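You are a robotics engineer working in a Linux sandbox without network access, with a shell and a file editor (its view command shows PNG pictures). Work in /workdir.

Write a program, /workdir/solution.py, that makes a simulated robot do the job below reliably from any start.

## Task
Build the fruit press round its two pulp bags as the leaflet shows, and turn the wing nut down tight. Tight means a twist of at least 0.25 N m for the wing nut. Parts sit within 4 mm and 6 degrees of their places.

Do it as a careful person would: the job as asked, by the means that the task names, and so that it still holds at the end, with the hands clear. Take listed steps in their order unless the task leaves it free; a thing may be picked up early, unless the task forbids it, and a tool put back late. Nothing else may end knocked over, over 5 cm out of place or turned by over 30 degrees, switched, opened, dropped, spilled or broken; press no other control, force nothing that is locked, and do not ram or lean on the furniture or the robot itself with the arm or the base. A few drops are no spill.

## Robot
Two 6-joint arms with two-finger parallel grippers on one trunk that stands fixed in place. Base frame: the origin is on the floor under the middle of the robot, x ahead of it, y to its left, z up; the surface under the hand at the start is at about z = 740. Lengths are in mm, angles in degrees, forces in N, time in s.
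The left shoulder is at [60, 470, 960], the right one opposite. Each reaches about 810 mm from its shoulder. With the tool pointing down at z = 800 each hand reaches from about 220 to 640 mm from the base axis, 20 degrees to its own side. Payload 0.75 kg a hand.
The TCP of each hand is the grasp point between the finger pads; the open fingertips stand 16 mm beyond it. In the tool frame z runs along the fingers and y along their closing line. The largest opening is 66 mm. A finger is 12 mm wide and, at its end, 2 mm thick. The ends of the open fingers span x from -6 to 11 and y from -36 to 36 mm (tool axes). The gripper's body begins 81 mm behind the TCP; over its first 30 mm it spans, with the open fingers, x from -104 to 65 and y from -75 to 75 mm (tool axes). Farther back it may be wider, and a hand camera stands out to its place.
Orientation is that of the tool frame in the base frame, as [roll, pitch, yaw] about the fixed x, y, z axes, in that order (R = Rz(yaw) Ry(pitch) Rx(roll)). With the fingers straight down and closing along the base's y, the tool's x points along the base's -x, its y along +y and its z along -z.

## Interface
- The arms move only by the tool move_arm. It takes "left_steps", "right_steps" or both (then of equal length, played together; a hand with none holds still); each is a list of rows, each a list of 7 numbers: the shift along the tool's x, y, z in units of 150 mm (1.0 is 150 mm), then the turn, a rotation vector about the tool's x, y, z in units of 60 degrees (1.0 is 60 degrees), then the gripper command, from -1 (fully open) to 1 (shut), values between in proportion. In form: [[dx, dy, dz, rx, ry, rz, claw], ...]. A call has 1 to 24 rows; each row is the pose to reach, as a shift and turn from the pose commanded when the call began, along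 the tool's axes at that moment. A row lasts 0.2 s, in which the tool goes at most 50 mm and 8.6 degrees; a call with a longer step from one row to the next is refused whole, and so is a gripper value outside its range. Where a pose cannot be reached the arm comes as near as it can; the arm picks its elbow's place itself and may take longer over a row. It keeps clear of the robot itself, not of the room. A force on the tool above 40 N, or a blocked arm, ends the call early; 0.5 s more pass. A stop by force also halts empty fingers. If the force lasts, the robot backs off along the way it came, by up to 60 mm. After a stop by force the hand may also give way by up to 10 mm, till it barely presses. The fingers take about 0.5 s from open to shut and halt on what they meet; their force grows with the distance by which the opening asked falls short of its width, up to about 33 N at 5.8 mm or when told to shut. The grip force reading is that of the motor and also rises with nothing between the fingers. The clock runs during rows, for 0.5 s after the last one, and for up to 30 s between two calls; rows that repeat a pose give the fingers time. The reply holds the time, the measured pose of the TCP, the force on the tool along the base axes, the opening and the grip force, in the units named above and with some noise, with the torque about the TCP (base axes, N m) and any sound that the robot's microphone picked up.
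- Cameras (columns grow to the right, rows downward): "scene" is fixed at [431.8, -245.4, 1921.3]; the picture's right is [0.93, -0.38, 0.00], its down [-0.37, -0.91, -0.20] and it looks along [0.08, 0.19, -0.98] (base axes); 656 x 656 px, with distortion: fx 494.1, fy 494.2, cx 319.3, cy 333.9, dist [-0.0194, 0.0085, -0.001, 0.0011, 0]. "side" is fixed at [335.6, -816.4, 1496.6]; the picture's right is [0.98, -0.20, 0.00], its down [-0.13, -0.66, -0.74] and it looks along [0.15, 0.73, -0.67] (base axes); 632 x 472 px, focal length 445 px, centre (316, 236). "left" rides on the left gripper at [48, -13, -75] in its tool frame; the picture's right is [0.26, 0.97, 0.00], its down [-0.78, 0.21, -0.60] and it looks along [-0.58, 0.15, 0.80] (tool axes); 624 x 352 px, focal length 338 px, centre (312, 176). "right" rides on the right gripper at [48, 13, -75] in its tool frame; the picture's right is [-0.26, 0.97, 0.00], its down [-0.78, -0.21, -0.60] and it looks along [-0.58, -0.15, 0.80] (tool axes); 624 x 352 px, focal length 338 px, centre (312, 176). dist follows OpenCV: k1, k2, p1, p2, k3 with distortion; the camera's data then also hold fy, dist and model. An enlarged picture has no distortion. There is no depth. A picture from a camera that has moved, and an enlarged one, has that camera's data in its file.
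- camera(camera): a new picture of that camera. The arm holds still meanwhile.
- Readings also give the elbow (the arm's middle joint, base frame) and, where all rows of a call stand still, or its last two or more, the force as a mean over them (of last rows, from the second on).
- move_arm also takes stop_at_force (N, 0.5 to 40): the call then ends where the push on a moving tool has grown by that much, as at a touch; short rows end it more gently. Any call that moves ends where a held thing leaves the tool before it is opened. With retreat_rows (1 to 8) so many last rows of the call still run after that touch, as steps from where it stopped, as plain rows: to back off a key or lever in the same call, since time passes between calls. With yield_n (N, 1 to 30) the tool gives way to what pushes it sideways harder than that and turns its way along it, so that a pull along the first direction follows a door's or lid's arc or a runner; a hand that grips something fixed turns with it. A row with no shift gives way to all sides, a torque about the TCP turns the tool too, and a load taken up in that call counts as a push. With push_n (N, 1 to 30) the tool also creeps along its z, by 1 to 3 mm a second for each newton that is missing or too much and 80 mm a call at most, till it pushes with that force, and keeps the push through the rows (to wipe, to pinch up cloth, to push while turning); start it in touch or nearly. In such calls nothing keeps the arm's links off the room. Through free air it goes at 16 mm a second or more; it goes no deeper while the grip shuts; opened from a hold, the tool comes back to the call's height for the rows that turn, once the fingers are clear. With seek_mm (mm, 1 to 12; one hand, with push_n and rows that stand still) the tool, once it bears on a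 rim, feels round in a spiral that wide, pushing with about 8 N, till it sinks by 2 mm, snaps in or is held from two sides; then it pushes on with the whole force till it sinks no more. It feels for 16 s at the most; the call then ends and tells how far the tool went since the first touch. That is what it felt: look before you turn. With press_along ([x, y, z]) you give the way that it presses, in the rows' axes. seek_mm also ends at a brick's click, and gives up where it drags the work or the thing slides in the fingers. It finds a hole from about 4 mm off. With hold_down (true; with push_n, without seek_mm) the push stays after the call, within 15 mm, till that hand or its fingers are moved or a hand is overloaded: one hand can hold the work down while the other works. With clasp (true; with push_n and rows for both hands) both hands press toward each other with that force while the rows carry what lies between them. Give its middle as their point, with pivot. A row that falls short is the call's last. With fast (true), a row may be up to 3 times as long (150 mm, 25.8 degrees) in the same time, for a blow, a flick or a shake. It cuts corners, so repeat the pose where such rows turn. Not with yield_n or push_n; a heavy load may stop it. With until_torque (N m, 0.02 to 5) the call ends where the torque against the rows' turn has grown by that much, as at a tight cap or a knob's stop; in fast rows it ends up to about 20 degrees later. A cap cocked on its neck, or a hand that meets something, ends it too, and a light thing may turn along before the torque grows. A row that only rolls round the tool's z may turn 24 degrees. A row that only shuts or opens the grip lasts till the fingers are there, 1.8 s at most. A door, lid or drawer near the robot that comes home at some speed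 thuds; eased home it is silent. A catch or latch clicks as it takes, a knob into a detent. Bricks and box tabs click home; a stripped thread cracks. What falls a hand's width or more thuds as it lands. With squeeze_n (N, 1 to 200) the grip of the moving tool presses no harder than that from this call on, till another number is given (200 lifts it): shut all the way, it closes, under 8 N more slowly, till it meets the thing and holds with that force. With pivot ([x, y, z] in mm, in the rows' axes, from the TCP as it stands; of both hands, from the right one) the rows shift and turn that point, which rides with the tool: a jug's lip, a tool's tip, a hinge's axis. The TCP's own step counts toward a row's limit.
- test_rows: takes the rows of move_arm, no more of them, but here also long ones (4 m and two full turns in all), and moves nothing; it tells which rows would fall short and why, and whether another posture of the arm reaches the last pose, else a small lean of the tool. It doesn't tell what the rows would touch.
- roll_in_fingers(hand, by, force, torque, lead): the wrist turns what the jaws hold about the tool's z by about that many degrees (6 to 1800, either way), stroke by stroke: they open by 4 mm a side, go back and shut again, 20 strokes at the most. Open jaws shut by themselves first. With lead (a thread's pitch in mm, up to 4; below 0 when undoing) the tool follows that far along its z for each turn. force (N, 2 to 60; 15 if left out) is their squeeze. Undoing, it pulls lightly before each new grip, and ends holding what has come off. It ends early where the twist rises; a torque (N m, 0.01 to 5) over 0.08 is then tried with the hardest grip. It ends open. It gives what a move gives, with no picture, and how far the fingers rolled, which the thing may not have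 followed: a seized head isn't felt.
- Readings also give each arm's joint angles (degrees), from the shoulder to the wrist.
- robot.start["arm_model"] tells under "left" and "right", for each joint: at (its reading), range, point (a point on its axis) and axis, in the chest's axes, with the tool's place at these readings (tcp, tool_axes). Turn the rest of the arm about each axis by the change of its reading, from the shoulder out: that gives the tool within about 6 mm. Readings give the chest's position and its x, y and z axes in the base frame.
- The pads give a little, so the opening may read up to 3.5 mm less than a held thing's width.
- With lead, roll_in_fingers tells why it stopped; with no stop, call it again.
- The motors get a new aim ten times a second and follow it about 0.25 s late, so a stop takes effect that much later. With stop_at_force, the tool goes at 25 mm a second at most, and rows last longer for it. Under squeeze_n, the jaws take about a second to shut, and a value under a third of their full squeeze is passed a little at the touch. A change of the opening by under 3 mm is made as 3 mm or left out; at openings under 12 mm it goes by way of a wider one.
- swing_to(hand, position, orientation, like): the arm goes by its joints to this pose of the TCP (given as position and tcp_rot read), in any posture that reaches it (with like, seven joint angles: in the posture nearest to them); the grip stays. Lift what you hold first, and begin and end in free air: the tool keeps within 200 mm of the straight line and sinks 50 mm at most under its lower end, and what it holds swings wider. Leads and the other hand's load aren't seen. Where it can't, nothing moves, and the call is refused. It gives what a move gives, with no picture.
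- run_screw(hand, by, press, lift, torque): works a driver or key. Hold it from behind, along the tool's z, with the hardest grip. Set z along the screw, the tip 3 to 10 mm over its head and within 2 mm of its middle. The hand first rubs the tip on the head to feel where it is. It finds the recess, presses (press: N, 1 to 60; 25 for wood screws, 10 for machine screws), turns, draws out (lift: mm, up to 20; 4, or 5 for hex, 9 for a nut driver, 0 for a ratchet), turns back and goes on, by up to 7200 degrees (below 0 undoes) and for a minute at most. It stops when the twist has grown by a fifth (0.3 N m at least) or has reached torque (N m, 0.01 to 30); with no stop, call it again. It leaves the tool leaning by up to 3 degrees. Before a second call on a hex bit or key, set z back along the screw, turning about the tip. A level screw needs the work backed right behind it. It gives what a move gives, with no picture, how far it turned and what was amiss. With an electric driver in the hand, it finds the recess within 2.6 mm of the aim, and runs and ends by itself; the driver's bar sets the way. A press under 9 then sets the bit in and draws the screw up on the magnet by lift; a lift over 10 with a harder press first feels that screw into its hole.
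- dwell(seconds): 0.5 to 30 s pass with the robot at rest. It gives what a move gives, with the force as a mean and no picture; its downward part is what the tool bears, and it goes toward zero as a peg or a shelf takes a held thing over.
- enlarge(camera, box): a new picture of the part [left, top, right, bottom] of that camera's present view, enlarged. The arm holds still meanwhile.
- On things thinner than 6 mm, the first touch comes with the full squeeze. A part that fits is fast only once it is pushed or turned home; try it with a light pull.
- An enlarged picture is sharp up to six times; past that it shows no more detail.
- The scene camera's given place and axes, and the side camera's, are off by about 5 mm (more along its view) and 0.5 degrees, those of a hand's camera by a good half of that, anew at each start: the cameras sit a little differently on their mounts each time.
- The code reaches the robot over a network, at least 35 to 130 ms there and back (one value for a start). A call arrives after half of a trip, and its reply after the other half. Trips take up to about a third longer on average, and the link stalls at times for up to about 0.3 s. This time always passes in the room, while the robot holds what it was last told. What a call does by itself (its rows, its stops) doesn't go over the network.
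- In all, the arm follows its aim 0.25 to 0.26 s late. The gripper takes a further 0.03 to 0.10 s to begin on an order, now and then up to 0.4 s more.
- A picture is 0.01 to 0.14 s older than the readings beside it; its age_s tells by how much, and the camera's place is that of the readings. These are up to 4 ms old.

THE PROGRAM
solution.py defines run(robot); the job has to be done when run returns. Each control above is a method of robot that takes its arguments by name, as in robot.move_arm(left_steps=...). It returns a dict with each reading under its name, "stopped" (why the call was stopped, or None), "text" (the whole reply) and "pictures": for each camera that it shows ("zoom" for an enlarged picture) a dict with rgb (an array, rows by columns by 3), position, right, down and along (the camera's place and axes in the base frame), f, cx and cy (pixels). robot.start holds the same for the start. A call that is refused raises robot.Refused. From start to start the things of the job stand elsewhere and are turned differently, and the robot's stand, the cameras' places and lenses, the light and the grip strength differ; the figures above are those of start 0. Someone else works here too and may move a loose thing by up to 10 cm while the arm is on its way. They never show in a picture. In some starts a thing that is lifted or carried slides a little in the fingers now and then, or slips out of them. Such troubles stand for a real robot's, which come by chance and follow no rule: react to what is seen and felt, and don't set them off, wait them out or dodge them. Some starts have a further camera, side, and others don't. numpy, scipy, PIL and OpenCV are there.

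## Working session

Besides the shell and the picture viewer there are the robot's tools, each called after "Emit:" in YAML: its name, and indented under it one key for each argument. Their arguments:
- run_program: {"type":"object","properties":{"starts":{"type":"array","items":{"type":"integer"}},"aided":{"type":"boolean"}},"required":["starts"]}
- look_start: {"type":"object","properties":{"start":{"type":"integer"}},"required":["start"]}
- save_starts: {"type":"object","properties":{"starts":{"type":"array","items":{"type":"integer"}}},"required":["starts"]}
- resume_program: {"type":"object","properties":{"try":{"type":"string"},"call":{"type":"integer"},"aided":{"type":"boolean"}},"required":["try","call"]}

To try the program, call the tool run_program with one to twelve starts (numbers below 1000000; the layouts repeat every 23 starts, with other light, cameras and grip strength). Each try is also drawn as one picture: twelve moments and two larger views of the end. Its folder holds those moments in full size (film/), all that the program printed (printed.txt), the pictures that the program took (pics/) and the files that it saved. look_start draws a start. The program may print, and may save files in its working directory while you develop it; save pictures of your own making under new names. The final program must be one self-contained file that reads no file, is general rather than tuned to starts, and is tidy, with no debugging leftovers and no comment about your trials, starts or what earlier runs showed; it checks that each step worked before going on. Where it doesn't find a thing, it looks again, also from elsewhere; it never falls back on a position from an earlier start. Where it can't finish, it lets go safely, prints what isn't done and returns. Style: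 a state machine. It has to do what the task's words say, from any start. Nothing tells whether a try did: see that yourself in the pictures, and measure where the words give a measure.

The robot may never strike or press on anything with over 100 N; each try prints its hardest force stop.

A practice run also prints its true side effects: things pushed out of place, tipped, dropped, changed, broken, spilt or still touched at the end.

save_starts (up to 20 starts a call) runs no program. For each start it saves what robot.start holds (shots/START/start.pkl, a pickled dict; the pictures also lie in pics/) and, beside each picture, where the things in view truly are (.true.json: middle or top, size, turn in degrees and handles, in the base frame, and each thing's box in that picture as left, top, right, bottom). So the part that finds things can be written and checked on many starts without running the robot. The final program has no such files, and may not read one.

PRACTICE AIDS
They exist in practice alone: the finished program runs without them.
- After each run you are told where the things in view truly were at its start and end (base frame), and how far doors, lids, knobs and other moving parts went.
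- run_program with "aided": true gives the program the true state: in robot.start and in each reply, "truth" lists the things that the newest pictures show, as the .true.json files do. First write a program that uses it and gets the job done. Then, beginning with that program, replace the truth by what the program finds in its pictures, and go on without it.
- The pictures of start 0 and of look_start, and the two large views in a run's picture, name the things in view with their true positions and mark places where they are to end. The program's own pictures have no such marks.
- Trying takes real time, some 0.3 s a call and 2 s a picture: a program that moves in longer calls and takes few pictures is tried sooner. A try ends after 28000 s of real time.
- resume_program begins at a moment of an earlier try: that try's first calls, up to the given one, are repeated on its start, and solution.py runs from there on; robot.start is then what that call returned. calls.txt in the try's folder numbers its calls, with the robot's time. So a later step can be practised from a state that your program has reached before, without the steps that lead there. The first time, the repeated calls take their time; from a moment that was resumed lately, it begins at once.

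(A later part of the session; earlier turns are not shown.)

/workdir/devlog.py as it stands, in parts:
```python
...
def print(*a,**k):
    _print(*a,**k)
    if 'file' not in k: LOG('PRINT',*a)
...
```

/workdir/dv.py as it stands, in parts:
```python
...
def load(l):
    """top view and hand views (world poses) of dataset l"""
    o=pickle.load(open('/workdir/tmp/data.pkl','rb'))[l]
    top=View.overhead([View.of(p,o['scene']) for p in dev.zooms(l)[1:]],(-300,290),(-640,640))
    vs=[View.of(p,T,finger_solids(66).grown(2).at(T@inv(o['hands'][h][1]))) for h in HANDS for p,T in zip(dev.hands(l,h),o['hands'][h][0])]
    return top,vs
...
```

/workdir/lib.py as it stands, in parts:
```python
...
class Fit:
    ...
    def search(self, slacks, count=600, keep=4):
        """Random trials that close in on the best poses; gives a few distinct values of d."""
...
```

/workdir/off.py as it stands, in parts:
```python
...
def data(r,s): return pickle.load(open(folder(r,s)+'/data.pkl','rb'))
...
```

```bash
cd /workdir; cat > tmp/z3.py <<'E'
import pickle,glob,numpy as np
np.set_printoptions(precision=2,suppress=True,linewidth=200)
S=[]
for f in sorted(glob.glob('/workdir/runs/027_*/data.pkl')):
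    d=pickle.load(open(f,'rb')); s=np.array([x['state'] for x in d['servo'] if 'state' in x]); S.append(s)
    print(f[-20:-9],np.abs(s[:,:,0]).max(0),s[:,:,1].min(0),s[:,:,1].max(0))
S=np.concatenate(S)
for p in (50,90,99,99.8): print(p,np.percentile(np.abs(S[:,:,0]),p,axis=0))
E
timeout 300 python tmp/z3.py; W=200 ./st 27 119 | head -20
```

```text
27_start115 [0.37 0.57 0.64 0.57 0.54 0.69] [ 0.07  0.74  0.35  0.    0.11 -0.06] [0.15 0.92 0.51 0.35 0.33 0.22]
27_start116 [0.27 0.54 0.88 0.44 0.43 0.77] [0.11 0.75 0.33 0.09 0.15 0.05] [0.23 0.94 0.55 0.34 0.35 0.34]
27_start119 [0.87 0.98 0.53 0.57 0.5  0.93] [ 0.09  0.8   0.2   0.04 -0.02  0.07] [0.3  1.18 0.47 0.35 0.47 0.69]
27_start120 [0.23 1.32 0.72 0.65 0.39 0.62] [0.11 0.8  0.34 0.12 0.16 0.09] [0.18 0.94 0.56 0.35 0.33 0.34]
27_start123 [0.17 1.11 1.06 0.45 0.56 0.44] [0.07 0.64 0.35 0.08 0.09 0.07] [0.14 0.92 0.5  0.34 0.36 0.25]
27_start128 [0.23 0.67 0.47 0.43 0.45 0.9 ] [0.1  0.71 0.33 0.07 0.16 0.07] [0.18 0.93 0.48 0.32 0.33 0.28]
27_start129 [0.25 0.43 0.97 0.44 0.55 0.5 ] [0.11 0.74 0.35 0.08 0.17 0.06] [0.2  1.05 0.53 0.34 0.32 0.4 ]
27_start130 [0.25 0.55 0.57 0.39 0.43 0.39] [0.11 0.68 0.29 0.02 0.13 0.05] [0.18 0.89 0.45 0.36 0.35 0.31]
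27_start132 [0.22 0.39 0.58 0.73 0.43 0.55] [0.11 0.72 0.16 0.14 0.17 0.09] [0.17 0.91 0.62 0.33 0.34 0.39]
27_start133 [0.25 1.02 0.86 0.57 0.4  0.49] [0.13 0.64 0.35 0.12 0.1  0.03] [0.22 0.84 0.52 0.45 0.32 0.28]
27_start134 [0.49 0.5  0.48 0.63 0.41 0.6 ] [0.12 0.66 0.35 0.17 0.13 0.11] [0.18 0.91 0.62 0.35 0.31 0.27]
27_start137 [0.26 0.41 0.54 0.47 0.38 0.44] [0.12 0.66 0.35 0.16 0.15 0.08] [0.2  0.88 0.49 0.39 0.33 0.31]
50 [0.04 0.08 0.09 0.09 0.08 0.09]
90 [0.1  0.23 0.27 0.23 0.19 0.26]
99 [0.18 0.47 0.49 0.39 0.33 0.46]
99.8 [0.27 0.85 0.84 0.52 0.42 0.71]
6s c3 SURVEY sleeve 
72s c58 PICK sleeve[-165 -155 792] right w19 pad[2 -2 31] dir[-0.63,0.77,-0.0] q[14 56 92 78 101 -147] then None score 10.9 skew 0
109s c66 PRINT PICK: the right hand meets something on its way to the sleeve
112s c68 SURVEY sleeve 
141s c93 PICK sleeve[-169 -148 793] left w19 pad[-0 0 31] dir[0.33,-0.92,-0.19] q[65 58 75 -17 -31 9] then None score 10.5 skew 0
158s c105 PRINT PICK: the left hand meets something on its way to the sleeve
163s c108 PRINT RECOVER: the left arm has run into something
168s c111 PRINT RECOVER: the left arm has run into something
173s c114 PRINT RECOVER: the left arm has run into something
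176s c116 SURVEY sleeve 
208s c143 PICK sleeve[-165 -156 792] right w19 pad[0 0 31] dir[0.01,-0.03,-1.0] q[44 23 103 6 52 -59] then left score 9.2 skew 0
230s c154 HAND_OVER sleeve[-185 15 1000] left w19 pad[0 0 -31] dir[-0.17,-0.74,-0.65] q[44 25 83 48 57 47] then None score 1.9 skew 0
253s c173 PUT [0 0 858] drop 3 q[39 34 81 -59 -40 46] score 1.6
256s c174 REFUSED swing_to it found no way there; nothing moved
286s c201 PICK stave[41 170 812] left w10 pad[0 0 42] dir[-0.28,-0.71,-0.64] q[19 62 38 -134 -86 78] then None score 20.4 skew 0
307s c215 PUT [55 18 852] drop 2 q[36 51 47 -145 -45 124] score 4.3
335s c244 PICK stave[124 106 799] left w30 pad[0 0 52] dir[0.94,-0.08,-0.34] q[45 56 65 -102 37 113] then right score 14.7 skew 0
353s c258 HAND_OVER stave[-140 85 1000] right w10 pad[0 0 0] dir[0.36,0.89,0.27] q[54 35 105 -5 -68 -65] then None score 4.9 skew 0
376s c275 PUT [55 -18 852] drop 2 q[30 47 59 -138 -46 -55] score 4.7
407s c305 PICK stave[5 237 812] left w10 pad[0 0 42] dir[0.93,-0.38,0.0] q[34 41 123 7 -74 -5] then None score 17.0 skew 0
```

```bash
cd /workdir; W=190 ./st 27 123 | tail -60
```

```text
803s c661 STOPPED row 4 (left hand): the force on the tool passed its limit at 40 N (the readings are from after the stop)
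803s c661 PRINT PUT: the left arm stopped: stopped in row 4 (left hand): the force on the tool passed its limit at 40 N (the readings are from after the stop)
807s c663 EXAMINE stave 
818s c671 EXAMINED moved [0.9 -0.6 -0.7 -1.6 -0.1 -0.2] pad [3.2 1.2 -26.3]
818s c671 PUT [-55 18 852] drop 2 q[57 39 115 37 -78 -17] score -0.0
851s c700 NUDGE top stave[99 -133 757] right tip[51 -116 769] dir[0.52,0.15,-0.84] stroke[-119 -39 0] to[-20 -172 757] score 0.7
888s c720 SURVEY stave 
918s c748 PICK stave[20 -155 759] right w30 pad[3 -0 24] dir[0.23,-0.02,-0.97] q[40 63 42 -7 66 -97] then None score 9.3 skew 18
953s c759 PRINT PICK: the right hand did not get hold of the stave
956s c761 SURVEY stave 
989s c787 PICK stave[-216 440 800] left w10 pad[0 -0 52] dir[-0.17,-0.04,-0.98] q[-11 2 131 -2 58 -11] then None score 15.9 skew 0
1006s c793 PRINT PICK: the stave is not where it was
1007s c794 SURVEY stave 
1072s c850 NUDGE side stave[44 -154 757] right tip[60 -132 758] dir[0.52,0.17,-0.84] stroke[-63 -16 -0] to[-15 -172 757] score 6.6
1108s c865 SURVEY stave 
1132s c890 PICK stave[-33 -168 758] right w30 pad[3 0 -25] dir[0.05,0.02,-1.0] q[44 56 55 2 67 -94] then None score 17.6 skew 0
1156s c901 PUT [-55 -18 852] drop 2 q[65 52 77 62 -59 -46] score -0.1
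1193s c933 PICK hoop[-125 250 761] left w16 pad[55 32 3] dir[-0.28,0.41,-0.87] q[24 43 86 -18 77 153] then None score 12.9 skew 0
1202s c939 PRINT PICK: the hoop is not where it was
1204s c940 SURVEY hoop 
1236s c968 PICK hoop[-115 183 761] left w16 pad[62 17 3] dir[0.09,-0.32,-0.94] q[19 31 106 26 34 -78] then None score 12.9 skew 0
1256s c978 PUT [0 0 907] drop 9 q[44 35 64 -21 71 60] score -0.7
1282s c1003 PICK bag[86 -214 795] right w39 pad[0 0 20] dir[0.36,0.35,-0.87] q[28 48 67 16 37 153] then left score 7.9 skew 0
1297s c1014 HAND_OVER bag[-185 -1 1000] left w38 pad[-0 -17 -33] dir[-0.13,-0.93,0.34] q[29 32 122 115 98 -105] then None score 0.4 skew 0
1322s c1032 PUT [31 0 861] drop 36 q[24 39 57 47 68 100] score 1.9
1354s c1061 PICK bag[132 -315 794] right w39 pad[0 0 20] dir[0.71,-0.19,-0.68] q[30 50 70 -56 39 80] then left score 8.3 skew 0
1372s c1073 HAND_OVER bag[-185 -71 920] left w37 pad[-1 19 -31] dir[-0.28,-0.95,0.17] q[37 42 110 110 89 115] then None score 0.7 skew 0
1398s c1093 PUT [-31 0 861] drop 36 q[24 28 86 -107 -62 75] score 2.1
1435s c1123 PICK board[-67 -228 763] right w43 pad[0 0 4] dir[0.49,-0.07,-0.87] q[48 38 96 -41 37 87] then left score 5.4 skew 0
1454s c1138 HAND_OVER board[-185 -1 1000] left w41 pad[-1 -20 -7] dir[0.16,-0.96,0.21] q[38 16 134 -45 -80 1] then None score -3.0 skew 0
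1472s c1155 PUT [0 30 915] drop 7 q[43 38 55 -10 77 -136] score 1.4
1499s c1180 PICK board[7 -365 763] right w43 pad[0 0 4] dir[0.11,-0.32,-0.94] q[29 46 76 -19 63 -70] then left score 5.3 skew 0
1514s c1191 HAND_OVER board[-185 -141 1000] left w41 pad[-1 21 -6] dir[0.02,-0.95,0.33] q[50 37 105 140 78 3] then None score -2.6 skew 0
1545s c1210 PUT [0 -30 915] drop 7 q[54 36 66 140 -57 -114] score 0.8
1578s c1238 PICK block[-199 -54 764] left w22 pad[0 -18 0] dir[-0.27,-0.42,-0.87] q[47 42 89 38 48 -101] then None score 14.8 skew 0
1596s c1251 PUT [22 0 938] drop 0 q[30 45 45 25 75 -65] score 1.7
1616s c1273 PICK block[-62 -416 764] right w22 pad[0 31 4] dir[0.15,-0.76,-0.64] q[41 49 84 -39 81 138] then None score 15.7 skew 0
1632s c1285 PUT [-22 0 938] drop 0 q[38 50 44 -132 -58 110] score 1.6
1640s c1287 REFUSED swing_to it found no way there; nothing moved
1662s c1311 PICK plate[-91 -306 758] right w34 pad[0 0 0] dir[0.0,0.0,-1.0] q[33 36 96 3 48 -26] then left score 11.6 skew 0
1680s c1326 HAND_OVER plate[-140 -141 1000] left w34 pad[-28 0 -3] dir[0.63,-0.76,-0.13] q[66 20 103 30 -30 -57] then None score 0.4 skew 0
1704s c1345 PUT [0 0 956] drop 5 q[48 38 46 -17 82 -134] score 3.8
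1728s c1371 PICK nut[-199 -409 765] right w34 pad[0 0 -5] dir[-0.76,-0.02,-0.65] q[18 45 96 -164 -87 8] then None score 15.2 skew 0
1752s c1386 PUT [0 0 987] drop 2 q[46 48 39 17 45 -22] score 3.5
1762s c1388 REFUSED swing_to it found no way there; nothing moved
1794s c1424 CRANK [] 
1794s c1424 CRANK left (10,180,50) [22 36 75 -92 -61 71]
1943s c1501 TWIST left dir [0.6 -0 -0.8] x [-0.8 -0 -0.6] q [46 27 75 -25 44 36] angle 70.0
1975s c1522 CRANK [] 
1975s c1522 TWIST right dir [-0.8 0.2 -0.6] x [0.6 -0.1 -0.8] q [41 51 38 43 49 -55] angle 40.0
2009s c1542 CRANK [] 
2009s c1542 TWIST right dir [-0.8 -0.2 -0.6] x [0.6 0.1 -0.8] q [46 44 51 26 32 -32] angle 40.0
2027s c1554 STOPPED row 16 (right hand): the torque grew by the amount asked
2031s c1560 CRANK [] 
2031s c1560 TWIST left dir [-0.8 0.2 -0.6] x [0.6 -0.1 -0.8] q [57 46 48 -57 81 87] angle 40.0
2060s c1575 STOPPED row 10 (left hand): the torque grew by the amount asked
2065s c1581 CRANK [] 
2065s c1581 TWIST left dir [-0.9 0 -0.3] x [0.3 0 -0.9] q [60 52 46 -72 86 96] angle 40.0
2086s c1596 STOPPED row 20 (left hand): the torque grew by the amount asked
2099s c1604 PRINT The press is built and the wing nut is tight.
```

```bash
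cd /workdir; W=220 ./lg 27 123 640 663 | cut -c1-220; for s in 123 129 137; do echo == $s; grep "PRESS MOVED" runs/027_start$s/log.txt | cut -c1-100; done
```

```text
786s c640 cam 244 q0.85 n90 [-0.2 -0.1 -0.1] [-0.02,0.0,-0.02]
786s c641 cam 245 q0.80 n168 [0.5 0.1 0 ] [0.04,-0.06,-0.02]
786s c641 fit98 measure_load stave q0.78 views [243,244,245] d [-0.8 0.3 0.3 1 -0.7 0.5] at [-96.1 29.2 942.6]
789s c642 glide l 70mm miss [0.8 0.4 0.2] F [-3 3 3] open 28.7
789s c643 pan q0.86 n152 [0.1 0 0.2]
789s c644 cam 247 q0.84 n67 [-0.1 -0.3 -0.2] [-0.02,-0.01,-0.01]
789s c645 cam 248 q0.81 n113 [0.5 0.1 -0.1] [0.08,-0.06,-0.02]
789s c645 fit99 measure_load stave q0.79 views [246,247,248] d [0.9 -0.1 -0.3 1 0 -0.4] at [-54.5 17 888.4]
791s c646 glide l 6mm miss [0.2 -0.2 -0.2] F [0 -1 2] open 28.7
792s c647 glide l* 7mm miss [4.9 -1.4 10.5] F [-5 7 11] open 28.9
793s c648 glide l* 11mm miss [1.3 -0.4 1.2] F [3 -5 -6] open 28.9
793s c649 pan q0.86 n152 [0.1 -0 0.1]
793s c650 cam 250 q0.85 n67 [-0 0.2 -0.2] [0.02,-0.01,-0.06]
793s c651 cam 251 q0.80 n113 [0.4 0.2 -0 ] [0.05,-0.05,-0.03]
793s c651 fit100 measure_load stave q0.76 views [249,250,251] d [0.4 0.1 0.2 -0.9 -7.2 0.4] at [-51.3 14.9 887.6]
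795s c652 glide l 7mm miss [0.5 -0.3 0.2] F [1 -1 3] open 28.9
797s c653 glide l* 7mm miss [3.6 -1.1 10 ] F [-7 8 11] open 28.9
798s c654 glide l* 11mm miss [1.3 0.4 0.5] F [3 -5 -6] open 28.7
798s c655 pan q0.86 n152 [0.1 -0 0.1]
798s c656 cam 253 q0.81 n67 [-0.2 -0.2 -0.3] [0.01,0.02,0.02]
798s c657 cam 254 q0.80 n114 [0.4 0.2 -0.1] [0.04,-0.06,-0.04]
798s c657 fit101 measure_load stave q0.75 views [252,253,254] d [0.5 0.2 -0.6 0 -4.4 0.1] at [-52.5 16.8 888.9]
800s c658 glide l 7mm miss [0.1 -1.2 0.3] F [-2 4 4] open 28.7
801s c659 glide l 1mm miss [-0 -0.7 -0.1] F [2 -5 -5] open 28.7
802s c660 glide l 0mm miss [-0.1 -0.5 -0.1] F [1 -3 -6] open 28.7
803s c661 STOPPED move_arm stopped in row 4 (left hand): the force on the tool passed its limit at 40 N (the readings are from after the stop); the commanded pose is now the measured one [([0.67,1.32,-0.25],[-2.1,1.5,4.5
803s c661 PRINT PUT: the left arm stopped: stopped in row 4 (left hand): the force on the tool passed its limit at 40 N (the readings are from after the stop); the commanded pose is now the measured one
803s c661 RECOVER stave 
807s c663 glide l 125mm miss [2.3 2 10.3] F [0 -1 -6] open 28.7
807s c663 EXAMINE stave 
== 123
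2090s c1600 u273     PRESS MOVED to [-7.7 -4.  -6.7]
== 129
2054s c1524 u258     PRESS MOVED to [-8.8 -5.  -7.3]
== 137
1745s c1337 u214     PRESS MOVED to [-11.   -6.4   0.5]
```

```bash
cd /workdir; W=220 ./lg 27 123 1542 1604 | grep -v " cam \| pan \|swing" | cut -c1-200; for s in 115 119 120 128 129 133 137; do echo == $s; grep "TWISTED\|NUT asked\|torque grew" runs/027_start$s/log.txt | tail -9 | grep -v "asked 0 " | cut -c1-130; done
```

```text
2009s c1542 fit224 look_at_nut nut q0.82 views [592,593,594] d [0 0.2 -0.1 -0 0.1 -0.8] at [0.1 0 976.5]
2009s c1542 NUT asked 40 went 41 z 976.46 yaw -131 gap 0.07
2009s c1542 TWISTED hand 40 nut 41 resisted False
2009s c1542 CRANK [] 
2009s c1542 TIGHTEN [] 
2009s c1542 TWIST right dir [-0.8 -0.2 -0.6] x [0.6 0.1 -0.8] q [46 44 51 26 32 -32] angle 40.0
2010s c1543 jaws r 44 -> 43.2 force 0.0
2012s c1544 jaws l 66 -> 66.0 force 0.0
2015s c1546 glide l 4mm miss [-0.1 -0.2 0.3] F [-9 2 0] open 66.0
2016s c1547 glide r 35mm miss [0.3 -0.4 -0.4] F [12 12 1] open 43.2
2016s c1550 fit225 look_at_nut nut q0.84 views [595,596,597] d [0.1 -0 -0 0.1 -0 -0 ] at [0.2 0 976.5]
2016s c1550 NUT asked 0 went 0 z 976.45 yaw -131 gap 0.06
2018s c1551 glide r 33mm miss [-0.9 -0.1 0.8] F [1 1 4] open 43.2
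2020s c1552 jaws r 0 -> 33.2 force 33.0
2021s c1553 glide r* 0mm miss [0.1 -0.1 0.3] F [11 10 0] open 33.2
2027s c1554 STOPPED move_arm stopped in row 16 (right hand): the torque grew by the amount asked; the commanded pose is now the measured one [([-0.05,0.01,0.02],[-4.0,0.2,0.0]),([-0.15,-0.03,-0.28],[2
2028s c1555 glide r* 1mm miss [-0.1 -0.4 0.3] F [13 18 -2] open 32.0
2029s c1556 jaws r 46 -> 46.1 force 0.0
2031s c1557 glide r 88mm miss [-2.1 -1.3 18 ] F [-6 -10 -3] open 46.1
2031s c1560 fit226 look_at_nut nut q0.80 views [598,599,600] d [-0.1 0 0.1 0 0 15.7] at [0.1 0.1 976.5]
2031s c1560 NUT asked 27 went 12 z 976.51 yaw -143 gap 0.12
2031s c1560 TWISTED hand 27 nut 12 resisted True
2031s c1560 CRANK [] 
2031s c1560 TIGHTEN [] 
2031s c1560 TWIST left dir [-0.8 0.2 -0.6] x [0.6 -0.1 -0.8] q [57 46 48 -57 81 87] angle 40.0
2033s c1561 jaws l 44 -> 43.9 force 0.1
2044s c1564 jaws r 66 -> 66.0 force 0.1
2050s c1566 glide r 3mm miss [-0.7 -0.5 8 ] F [5 2 -1] open 66.0
2051s c1567 glide l 38mm miss [-0.8 1.2 0.8] F [10 -15 1] open 43.9
2051s c1570 fit227 look_at_nut nut q0.85 views [601,602,603] d [-0 -0.1 -0 0 -0.1 0.2] at [0 -0 976.5]
2051s c1570 NUT asked 0 went -0 z 976.47 yaw -143 gap 0.08
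2054s c1571 glide l 33mm miss [0.2 0.1 3.3] F [1 -1 3] open 43.9
2055s c1572 glide l 5mm miss [-0.1 0.4 -1.2] F [-6 9 -1] open 43.9
2056s c1573 jaws l 0 -> 33.3 force 32.8
2057s c1574 glide l* 1mm miss [-0.9 -0.3 0 ] F [9 -15 0] open 33.3
2060s c1575 STOPPED move_arm stopped in row 10 (left hand): the torque grew by the amount asked; the commanded pose is now the measured one [([0.13,0.01,0.21],[-1.4,-0.7,0.5]),([0.13,0.0,0.07],[-3.5,-
2062s c1576 glide l* 1mm miss [-0 -0.1 0.4] F [-6 11 -7] open 33.5
2063s c1577 jaws l 46 -> 46.4 force 0.0
2065s c1578 glide l 80mm miss [0 -0.3 10.4] F [1 -1 -4] open 46.4
2065s c1581 fit228 look_at_nut nut q0.82 views [604,605,606] d [0.1 0.1 -0.2 0.1 -0.1 10.1] at [0.1 0.1 976.3]
2065s c1581 NUT asked 18 went 7 z 976.31 yaw -150 gap -0.08
2065s c1581 TWISTED hand 18 nut 7 resisted True
2065s c1581 CRANK [] 
2065s c1581 TIGHTEN [] 
2065s c1581 TWIST left dir [-0.9 0 -0.3] x [0.3 0 -0.9] q [60 52 46 -72 86 96] angle 40.0
2067s c1582 jaws l 44 -> 43.4 force 0.0
2068s c1583 jaws r 66 -> 66.0 force 0.0
2070s c1585 glide r 10mm miss [0.6 -0.8 -1.2] F [-1 -1 2] open 66.0
2072s c1586 glide l 42mm miss [0.2 -1.1 0.9] F [2 -4 0] open 43.4
2072s c1589 fit229 look_at_nut nut q0.85 views [607,608,609] d [-0.1 -0 0.1 0 0.1 0.2] at [0.1 0 976.5]
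2072s c1589 NUT asked 0 went -0 z 976.45 yaw -150 gap 0.07
2074s c1590 glide l 31mm miss [1 -0.4 4.2] F [1 -2 2] open 43.4
2075s c1591 glide l 1mm miss [0.9 -0.9 3.1] F [6 -8 -2] open 43.4
2076s c1592 glide l 0mm miss [0.9 -0.8 3.4] F [4 -6 -1] open 43.4
2077s c1593 glide l 3mm miss [0.4 0 0.9] F [7 -12 -3] open 43.4
2079s c1594 jaws l 0 -> 32.0 force 32.8
2080s c1595 glide l* 1mm miss [0.7 0.8 -0.3] F [8 -17 1] open 32.1
2086s c1596 STOPPED move_arm stopped in row 20 (left hand): the torque grew by the amount asked; the commanded pose is now the measured one [([0.09,-0.24,0.39],[3.4,-1.7,-0.3]),([0.1,0.04,0.03],[0.3,0
2086s c1597 glide l* 1mm miss [-1.2 0.8 0.4] F [-0 5 0] open 33.5
2088s c1598 jaws l 46 -> 46.4 force 0.0
2090s c1599 glide l 70mm miss [-1 2.1 -0.1] F [2 -1 -4] open 46.4
2090s c1600 PRESS MOVED to [-7.7 -4 -6.7]
2090s c1602 fit230 look_at_nut nut q0.88 views [610,611,612] d [-0.2 -0.1 -0.1 0.1 -0.1 29.7] at [-7.8 -4.1 976.3]
2090s c1602 NUT asked 36 went 6 z 976.32 yaw -163 gap -0.07
2090s c1602 TWISTED hand 36 nut 6 resisted True
2090s c1602 FINISH [] 
2099s c1604 PRINT The press is built and the wing nut is tight.
== 115
2230s c1657 u257 NUT asked 70 went 58 z 976.24 yaw 159 gap -0.11
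2230s c1657 u257 TWISTED hand 70 nut 58 resisted False
2272s c1678 u259 NUT asked 38 went 32 z 976.35 yaw 127 gap -0.00
2272s c1678 u259 TWISTED hand 38 nut 32 resisted False
2296s c1693 u260 STOPPED move_arm stopped in row 19 (left hand): the torque grew by the amount asked; the commanded pose is now th
2301s c1698 u260 NUT asked 33 went 10 z 976.00 yaw 118 gap -0.35
2301s c1698 u260 TWISTED hand 33 nut 10 resisted True
== 119
2128s c1553 u329 NUT asked 40 went 42 z 976.39 yaw -116 gap 0.04
2128s c1553 u329 TWISTED hand 40 nut 42 resisted False
2166s c1575 u331 NUT asked 40 went 38 z 976.86 yaw -155 gap 0.51
2166s c1575 u331 TWISTED hand 40 nut 38 resisted False
2193s c1593 u333 NUT asked 50 went 13 z 976.74 yaw -167 gap 0.39
2193s c1593 u333 TWISTED hand 50 nut 13 resisted False
== 120
1916s c1482 u213 TWISTED hand 20 nut 1 resisted False
1938s c1494 u213 STOPPED move_arm stopped in row 18 (left hand): the torque grew by the amount asked; the commanded pose is now th
1943s c1499 u214 NUT asked 24 went 13 z 976.89 yaw 128 gap 0.24
1943s c1499 u214 TWISTED hand 24 nut 13 resisted True
1963s c1514 u215 STOPPED move_arm stopped in row 19 (left hand): the torque grew by the amount asked; the commanded pose is now th
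1968s c1519 u215 NUT asked 26 went 3 z 976.77 yaw 125 gap 0.12
1968s c1519 u215 TWISTED hand 26 nut 3 resisted True
== 128
1949s c1441 u287 TWISTED hand 30 nut 31 resisted False
1988s c1458 u288 STOPPED move_arm stopped in row 16 (left hand): the torque grew by the amount asked; the commanded pose is now th
1992s c1464 u289 NUT asked 50 went 47 z 976.46 yaw -24 gap -0.09
1992s c1464 u289 TWISTED hand 50 nut 47 resisted True
2020s c1483 u290 STOPPED move_arm stopped in row 20 (left hand): the torque grew by the amount asked; the commanded pose is now th
2025s c1489 u290 NUT asked 34 went 9 z 976.05 yaw -33 gap -0.50
2025s c1489 u290 TWISTED hand 34 nut 9 resisted True
== 129
1994s c1486 u256 NUT asked 40 went 39 z 976.61 yaw 8 gap -0.11
1994s c1486 u256 TWISTED hand 40 nut 39 resisted False
2034s c1509 u257 NUT asked 39 went 31 z 976.21 yaw -23 gap -0.50
2034s c1509 u257 TWISTED hand 39 nut 31 resisted False
2054s c1526 u258 NUT asked 39 went 6 z 975.99 yaw -36 gap -0.73
2054s c1526 u258 TWISTED hand 39 nut 6 resisted False
== 133
2126s c1585 u367 NUT asked 50 went 49 z 976.56 yaw 168 gap 0.21
2126s c1585 u367 TWISTED hand 50 nut 49 resisted False
2160s c1602 u368 STOPPED move_arm stopped in row 17 (left hand): the torque grew by the amount asked; the commanded pose is now th
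2164s c1608 u368 NUT asked 29 went 15 z 976.52 yaw 153 gap 0.17
2164s c1608 u368 TWISTED hand 29 nut 15 resisted True
2188s c1628 u370 NUT asked 37 went 3 z 976.37 yaw 150 gap 0.02
2188s c1628 u370 TWISTED hand 37 nut 3 resisted False
== 137
1679s c1298 u211 NUT asked 39 went 27 z 976.22 yaw -159 gap -0.23
1679s c1298 u211 TWISTED hand 39 nut 27 resisted False
1718s c1320 u213 NUT asked 40 went 18 z 976.33 yaw -177 gap -0.12
1718s c1320 u213 TWISTED hand 40 nut 18 resisted False
1741s c1333 u214 STOPPED move_arm stopped in row 23 (left hand): the torque grew by the amount asked; the commanded pose is now th
1745s c1338 u214 NUT asked 41 went 16 z 975.89 yaw 167 gap -0.57
1745s c1338 u214 TWISTED hand 41 nut 16 resisted True
```

```bash
cd /workdir; W=220 ./lg 27 137 1300 1340 | grep -v " cam \| pan \|swing" | cut -c1-200
```

```text
1695s c1304 jaws r 66 -> 65.9 force 0.0
1700s c1306 glide r 5mm miss [-0.2 1.4 0.3] F [4 1 -2] open 65.9
1701s c1307 glide l 38mm miss [-0 1.1 -3.2] F [1 -3 3] open 44.0
1701s c1310 fit204 look_at_nut nut q0.81 views [486,487,488] d [0 0 0.1 0.1 -0.1 0 ] at [0.1 -0.1 976.3]
1701s c1310 NUT asked 0 went -0 z 976.29 yaw -159 gap -0.16
1703s c1311 glide l 5mm miss [0.5 0.1 2.4] F [0 1 -2] open 44.0
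1705s c1312 glide l 38mm miss [-0.2 0.9 -1.1] F [1 -2 3] open 44.0
1706s c1313 jaws l 0 -> 32.0 force 28.2
1707s c1314 glide l* 1mm miss [-0 -0.1 0 ] F [6 -11 0] open 32.2
1715s c1315 glide l* 7mm miss [-0.4 -0.5 -0.5] F [4 -8 -2] M [0.24,-0.39,0.46] open 33.6
1716s c1316 jaws l 46 -> 45.6 force 0.1
1718s c1317 glide l 49mm miss [-0.6 0.5 -1.3] F [-0 0 -4] open 45.6
1718s c1320 fit205 look_at_nut nut q0.82 views [489,490,491] d [-0 -0 0 0 -0 21.6] at [0 -0.2 976.3]
1718s c1320 NUT asked 40 went 18 z 976.33 yaw -177 gap -0.12
1718s c1320 TWISTED hand 40 nut 18 resisted False
1718s c1320 CRANK [] 
1718s c1320 TIGHTEN [] 
1718s c1320 TWIST left dir [-1 0 -0.2] x [0.2 0 -1 ] q [60 35 87 79 -63 -64] angle 40.0
1720s c1321 jaws l 44 -> 45.6 force 0.1
1726s c1323 jaws r 66 -> 65.9 force 0.1
1729s c1325 glide r 3mm miss [1.8 0.4 -1.1] F [12 5 -3] open 65.9
1730s c1326 glide l 37mm miss [0 -0.2 -1.4] F [1 -1 1] open 45.6
1730s c1329 fit206 look_at_nut nut q0.84 views [492,493,494] d [0 -0 -0.4 0 -0.1 -0.1] at [0.1 -0.2 975.9]
1730s c1329 NUT asked 0 went 0 z 975.88 yaw -177 gap -0.57
1732s c1330 glide l 33mm miss [-0.1 -0.4 0.8] F [-0 -2 3] open 45.6
1733s c1331 jaws l 0 -> 32.0 force 28.1
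1735s c1332 glide l* 1mm miss [0.7 0.1 0.1] F [6 -10 -3] open 32.2
1741s c1333 STOPPED move_arm stopped in row 23 (left hand): the torque grew by the amount asked; the commanded pose is now the measured one [([0.05,-0.17,0.3],[4.5,-4.5,0.0]),([-0.09,-0.03,0.04],[1.7,
1742s c1334 glide l* 1mm miss [1 0.5 0.2] F [-1 3 -2] open 31.4
1743s c1335 jaws l 46 -> 46.4 force 0.1
1745s c1336 glide l 84mm miss [1.3 -0.3 14.7] F [1 0 -5] open 46.4
1745s c1337 PRESS MOVED to [-11 -6.4 0.5]
1745s c1338 fit207 look_at_nut nut q0.81 views [495,496] d [-0.2 0.2 0 -0.1 0 24.3] at [-11.1 -6.4 975.9]
1745s c1338 NUT asked 41 went 16 z 975.89 yaw 167 gap -0.57
1745s c1338 TWISTED hand 41 nut 16 resisted True
1745s c1338 FINISH [] 
```

```bash
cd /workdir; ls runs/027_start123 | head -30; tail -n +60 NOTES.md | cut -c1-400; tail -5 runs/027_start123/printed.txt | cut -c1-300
```

```text
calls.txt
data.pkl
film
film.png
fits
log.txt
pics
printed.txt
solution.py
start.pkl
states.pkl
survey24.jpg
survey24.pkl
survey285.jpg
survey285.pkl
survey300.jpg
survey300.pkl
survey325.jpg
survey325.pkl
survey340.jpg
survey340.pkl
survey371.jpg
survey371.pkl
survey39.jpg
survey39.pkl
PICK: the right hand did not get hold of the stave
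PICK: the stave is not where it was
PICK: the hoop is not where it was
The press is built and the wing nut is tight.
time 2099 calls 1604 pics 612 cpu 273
```

```bash
cd /workdir; python -c "
from PIL import Image
im=Image.open('runs/027_start137/film.png'); print(im.size)"; ls runs/027_start137/film
```

```text
(1280, 1000)
00_0s.png
01_51s.png
02_116s.png
03_189s.png
04_302s.png
05_416s.png
06_635s.png
07_830s.png
08_1026s.png
09_1262s.png
10_1476s.png
11_1755s.png
```

View /workdir/runs/027_start137/film.png

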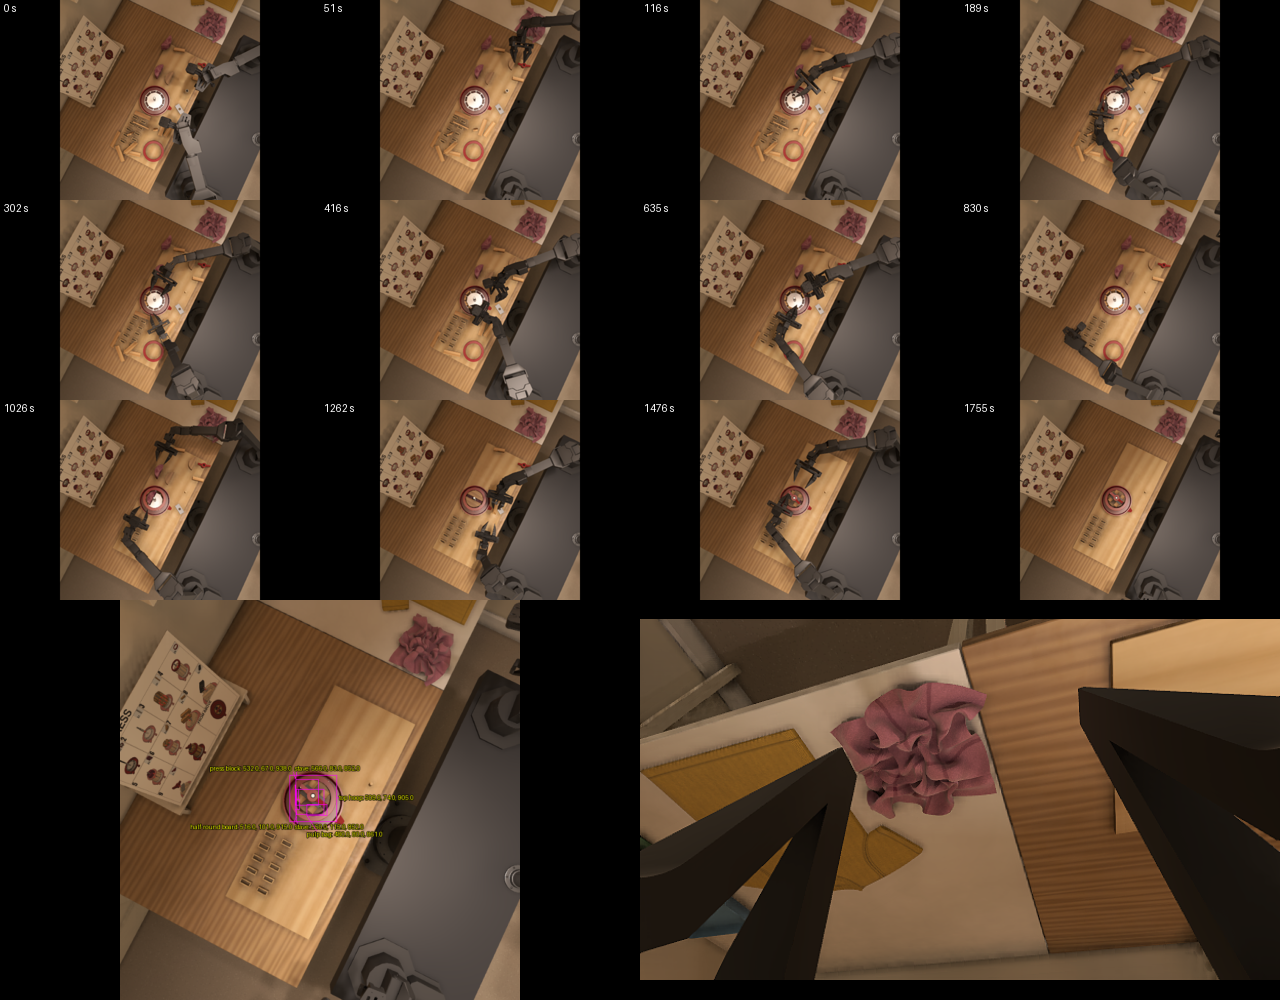

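```bash
cd /workdir; cat > tmp/z4.py <<'E'
import glob,re
for f in sorted(glob.glob('/workdir/runs/02[1-7]_*/log.txt')):
    out=[];M=None;mv='';gap=None;row=''
    for l in open(f):
        if 'TWIST ' in l: M=None; mv=''; row=''; hand=l.split('TWIST ')[1][0]; d=re.search(r'dir \[(.*?)\]',l).group(1).split()
        m=re.search(r' M \[(.*?)\]',l)
        if m: M=float(m.group(1).split(',')[2])
        if 'torque grew' in l and 'STOPPED' in l: row='R'+re.search(r'row (\d+)',l).group(1)
        if 'PRESS MOVED' in l: mv=' MOVED'+l.split('to')[-1].strip().replace('  ',' ')
        if 'NUT asked' in l: gap=l.split('gap')[1].strip()
        m=re.search(r'TWISTED hand (\S+) nut (\S+)',l)
        if m: out.append(f'{hand}{d[2]} {m.group(1)}>{m.group(2)} g{gap} {row or "M%s"%M}{mv}')
    if out: print(f.split('/')[-2],' | '.join(out[-5:]))
E
python tmp/z4.py
```

```text
024_start48 r-0.2 50>50 g-0.48 M0.2 | l-0.2 70>70 g-0.61 M0.23 | r-0.2 70>60 g-0.79 M0.44 | r-0.2 31>8 g-0.65 R14 | r-0.2 26>4 g-0.65 R15
024_start56 l-0.6 70>70 g-0.25 M0.19 | r-0.2 70>70 g-0.70 M0.48 | r-0.2 39>18 g-0.53 M0.47 | l-0.2 39>8 g-0.77 R12 MOVED[-10.8 -5.2 -6.9] | l-0.2 40>2 g-0.84 R14 MOVED[-27.5 -11.3 -21.4]
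024_start72 l-0.2 70>70 g0.10 M0.03 | l-0.2 70>70 g-0.40 M0.17 | r-0.6 50>50 g-0.76 M0.26 | l-0.2 70>48 g-1.01 M0.58 | l-0.8 42>8 g-0.56 R15
025_start103 l-0.6 70>70 g0.47 M0.2 | r-0.2 70>70 g0.36 M0.17 | r-0.2 40>38 g0.05 M0.48 | l-0.6 40>18 g-0.11 M0.45 | l-0.8 38>6 g-0.16 M0.9 MOVED[-1.5 -0.7 -1.6]
025_start104 r-0.2 70>70 g0.86 M0.09 | r-0.2 50>49 g0.05 M0.25 | l-0.8 40>40 g-0.14 M0.14 | l-0.2 36>33 g-0.30 R21 | r-0.2 33>10 g-0.24 R19
025_start108 r-0.2 70>70 g0.73 M0.27 | l-0.2 70>70 g0.70 M0.2 | r-0.2 70>70 g0.38 M0.2 | r-0.2 38>35 g0.32 R22 | l-0.2 32>9 g-0.05 R18
025_start112 l-0.2 70>70 g0.26 M0.19 MOVED[ 0.7 -0.2 -0. ] | l-0.2 40>39 g-0.01 M0.24 | r-0.6 40>40 g0.04 M0.21 | r-0.2 40>26 g-0.17 M0.5 | l-0.2 41>6 g-0.42 M0.63 MOVED[-13.5 -7.6 -11.3]
025_start99 l-0.2 70>70 g0.56 M0.23 | r-0.2 70>70 g0.41 M0.14 | r-0.2 50>49 g-0.08 M0.39 | l-0.8 33>17 g-0.07 R19 | l-0.8 38>4 g-0.06 M0.96 MOVED[-0.7 -0.5 -0.9]
027_start115 l-0.2 70>70 g0.49 M0.23 | r-0.2 70>70 g0.98 M0.16 | r-0.2 70>58 g-0.11 M0.37 | l-0.8 38>32 g-0.00 M0.49 | l-0.2 33>10 g-0.35 R19
027_start119 r-0.2 70>70 g0.83 M0.25 | l-0.6 70>70 g0.26 M0.14 | r-0.3 40>42 g0.04 M0.17 | r-0.8 40>38 g0.51 M0.36 | r-0.2 50>13 g0.39 M0.66
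027_start120 l-0.6 20>1 g0.46 M0.24 | l-0.6 20>1 g0.43 M0.26 | l-0.6 20>1 g0.37 M0.29 | l-0.2 24>13 g0.24 R18 | l-0.2 26>3 g0.12 R19
027_start123 l-0.8 70>70 g0.35 M0.14 | r-0.6 40>41 g0.07 M0.24 | r-0.6 27>12 g0.12 R16 | l-0.6 18>7 g-0.08 R10 | l-0.3 36>6 g-0.07 R20 MOVED[-7.7 -4. -6.7]
027_start128 l-0.2 20>19 g0.12 M0.21 | r-0.2 20>20 g-0.06 M0.15 | r-0.2 30>31 g0.41 M0.23 | l-0.2 50>47 g-0.09 R16 | l-0.8 34>9 g-0.50 R20
027_start129 l-0.8 70>70 g0.05 M0.17 | r-0.6 40>42 g-0.01 M0.15 | r-0.2 40>39 g-0.11 M0.34 | l-0.8 39>31 g-0.50 M0.33 | l-0.8 39>6 g-0.73 M0.57 MOVED[-8.8 -5. -7.3]
027_start130 r-0.2 70>70 g1.27 M0.26 | l-0.2 70>70 g0.63 M0.22
027_start132 r-0.8 69>69 g0.94 M0.17
027_start133 l-0.2 70>70 g0.81 M0.2 | r-0.2 70>72 g0.72 M0.13 | r-0.2 50>49 g0.21 M0.39 | l-0.8 29>15 g0.17 R17 | l-0.8 37>3 g0.02 M0.71
027_start137 l-0.8 70>70 g0.17 M0.15 | r-0.6 40>40 g0.17 M0.14 | r-0.6 39>27 g-0.23 M0.28 | l-0.6 40>18 g-0.12 M0.46 | l-0.2 41>16 g-0.57 R23 MOVED[-11.  -6.4  0.5]
```

```bash
cd /workdir; for r in "300 307" "340 348" "420 427" "812 824" "978 988" "1386 1395"; do W=150 ./lg 27 134 $r | grep -v " cam \| pan \|swing\|PRINT\|RECOVER" | cut -c1-130; echo; done
```

```text
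488s c300 fit26 close_in stave q0.61 views [106,107] d [-3.3 -1.2 0.8 -1.2 2.6 -1.4] at [6 183.6 813.5]
490s c301 glide l 38mm miss [-1.7 0.6 -1.9] F [2 -0 2] open 20.0
491s c302 glide l 5mm miss [1.9 0.1 1.1] F [-8 4 -0] open 20.0
492s c303 glide l 1mm miss [1.1 0.3 0.1] F [10 -4 -2] open 20.0
493s c304 jaws l 0 -> 9.2 force 28.8
495s c305 glide l 3mm miss [-4.5 -0.4 -2.6] F [0 -0 -27] open 8.9
497s c306 STOPPED move_arm stopped in row 8 (left hand): the force on the tool passed its limit at 40 N (the readings are from aft
498s c307 glide l* 1mm miss [-0.7 -0.4 0.1] F [-10 4 -2] open 10.0

560s c340 glide l 3mm miss [-0.2 -0 -0.1] F [-2 0 1] open 40.2
560s c341 fit27 close_in stave q0.65 views [121] d [-0.6 1.4 1.2 1.4 -1.4 -1 ] at [-8 186.5 823.2]
561s c342 glide l 32mm miss [-0.3 0.5 0.9] F [-3 4 1] open 40.2
561s c343 fit28 close_in stave q0.70 views [121,122] d [-0.8 2.6 1.2 2.5 -1.4 -0.7] at [-8.1 187.8 823.3]
563s c344 glide l 35mm miss [-0.8 0.7 0.2] F [-5 4 2] open 40.2
565s c345 jaws l 0 -> 28.9 force 29.0
566s c346 glide l 2mm miss [0.1 1.6 -2.7] F [7 -6 -27] open 28.9
568s c347 STOPPED move_arm stopped in row 3 (left hand): the held thing left the tool; the commanded pose is now the measured one 
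569s c348 glide l* 3mm miss [1 -0.1 2.9] F [2 0 -5] open 0.0

697s c420 fit31 close_in stave q0.74 views [151] d [-3 2.5 11 1.9 -0.4 -1.1] at [-7.1 188.6 823.6]
699s c421 glide l 29mm miss [0.7 1.7 -0.3] F [-3 2 3] open 40.0
699s c422 fit32 close_in stave q0.74 views [151,152] d [-2.2 2.6 10.2 1.8 0.2 -1.1] at [-6.2 188.8 822.7]
701s c423 glide l 37mm miss [-0.3 -0.2 -1.8] F [-7 5 1] open 40.0
702s c424 jaws l 0 -> 28.9 force 29.0
704s c425 glide l 1mm miss [-0.2 0.8 -2.8] F [4 -4 -26] open 28.9
706s c426 STOPPED move_arm stopped in row 6 (left hand): the force on the tool passed its limit at 40 N (the readings are from aft
707s c427 glide l* 0mm miss [0.3 -0 0.2] F [0 -1 -6] open 28.9

1286s c812 fit52 close_in stave q0.86 views [312,313] d [-0.7 4.2 0.3 0.6 0 -1.5] at [1.5 193.1 823.2]
1287s c813 glide l 7mm miss [-0.9 1.3 -1.6] F [7 -0 -4] open 20.0
1289s c814 glide l 35mm miss [2 -0.2 1.5] F [-7 2 2] open 20.0
1290s c815 glide l 0mm miss [1.8 -0.1 1.1] F [1 -1 0] open 20.0
1291s c816 glide l 0mm miss [1.5 0.2 0.9] F [3 -2 -1] open 20.0
1292s c817 jaws l 0 -> 8.9 force 28.9
1294s c818 glide l 2mm miss [-1.1 0 -2.4] F [3 -1 -28] open 8.9
1301s c820 glide l 18mm miss [4.2 -6.7 17.4] F [-16 6 -12] open 8.9
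1308s c822 glide l 18mm miss [4.2 -8.6 17.7] F [-14 5 -12] open 8.9
1310s c823 STOPPED move_arm stopped in row 9 (left hand): the force on the tool passed its limit at 40 N (the readings are from af
1311s c824 glide l* 1mm miss [0.7 -0 0.1] F [2 -2 -9] open 9.7

1559s c978 glide l 31mm miss [-0.3 0.1 0.9] F [2 -1 2] open 20.0
1559s c979 fit58 close_in stave q0.76 views [377,378] d [-1.4 3.6 2.5 -1.2 -0.5 0.9] at [-1 191.2 814.8]
1561s c980 glide l 3mm miss [0.2 0.5 0.2] F [2 -1 2] open 20.0
1562s c981 glide l 36mm miss [0.5 -1.7 0.7] F [-8 3 2] open 20.0
1563s c982 glide l 2mm miss [-0.6 0.5 -0 ] F [-2 0 -0] open 20.0
1565s c983 jaws l 0 -> 8.9 force 28.9
1566s c984 glide l 1mm miss [-0.8 -0.1 -2.6] F [4 -1 -27] open 8.9
1573s c986 glide l 18mm miss [10.2 -4.6 15.1] F [18 -5 -13] open 9.7
1575s c987 STOPPED move_arm stopped in row 8 (left hand): the force on the tool passed its limit at 40 N (the readings are from af
1576s c988 glide l* 0mm miss [-0.5 0.1 0 ] F [-4 2 -8] open 9.5

2208s c1386 glide l 34mm miss [-1.8 -1.3 0.7] F [-6 2 2] open 20.0
2208s c1387 fit93 close_in stave q0.74 views [536,537] d [-0.7 2.2 2.2 0.6 -2.7 -1.3] at [5.1 190.7 829 ]
2209s c1388 glide l 3mm miss [0.3 -1.2 -1.2] F [10 -2 -4] open 20.0
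2211s c1389 glide l 33mm miss [0.5 -0.5 1.3] F [-6 4 2] open 20.0
2212s c1390 jaws l 0 -> 8.9 force 29.2
2214s c1391 glide l 3mm miss [-0.5 -1 -1.4] F [4 0 -26] open 8.9
2221s c1393 glide l 20mm miss [2.1 -8.3 19.2] F [-15 4 -10] open 8.9
2224s c1394 STOPPED move_arm stopped in row 7 (left hand): the held thing left the tool; the commanded pose is now the measured on
2224s c1395 glide l* 6mm miss [1.2 -0.3 5.4] F [11 -1 -3] open 0.0
```

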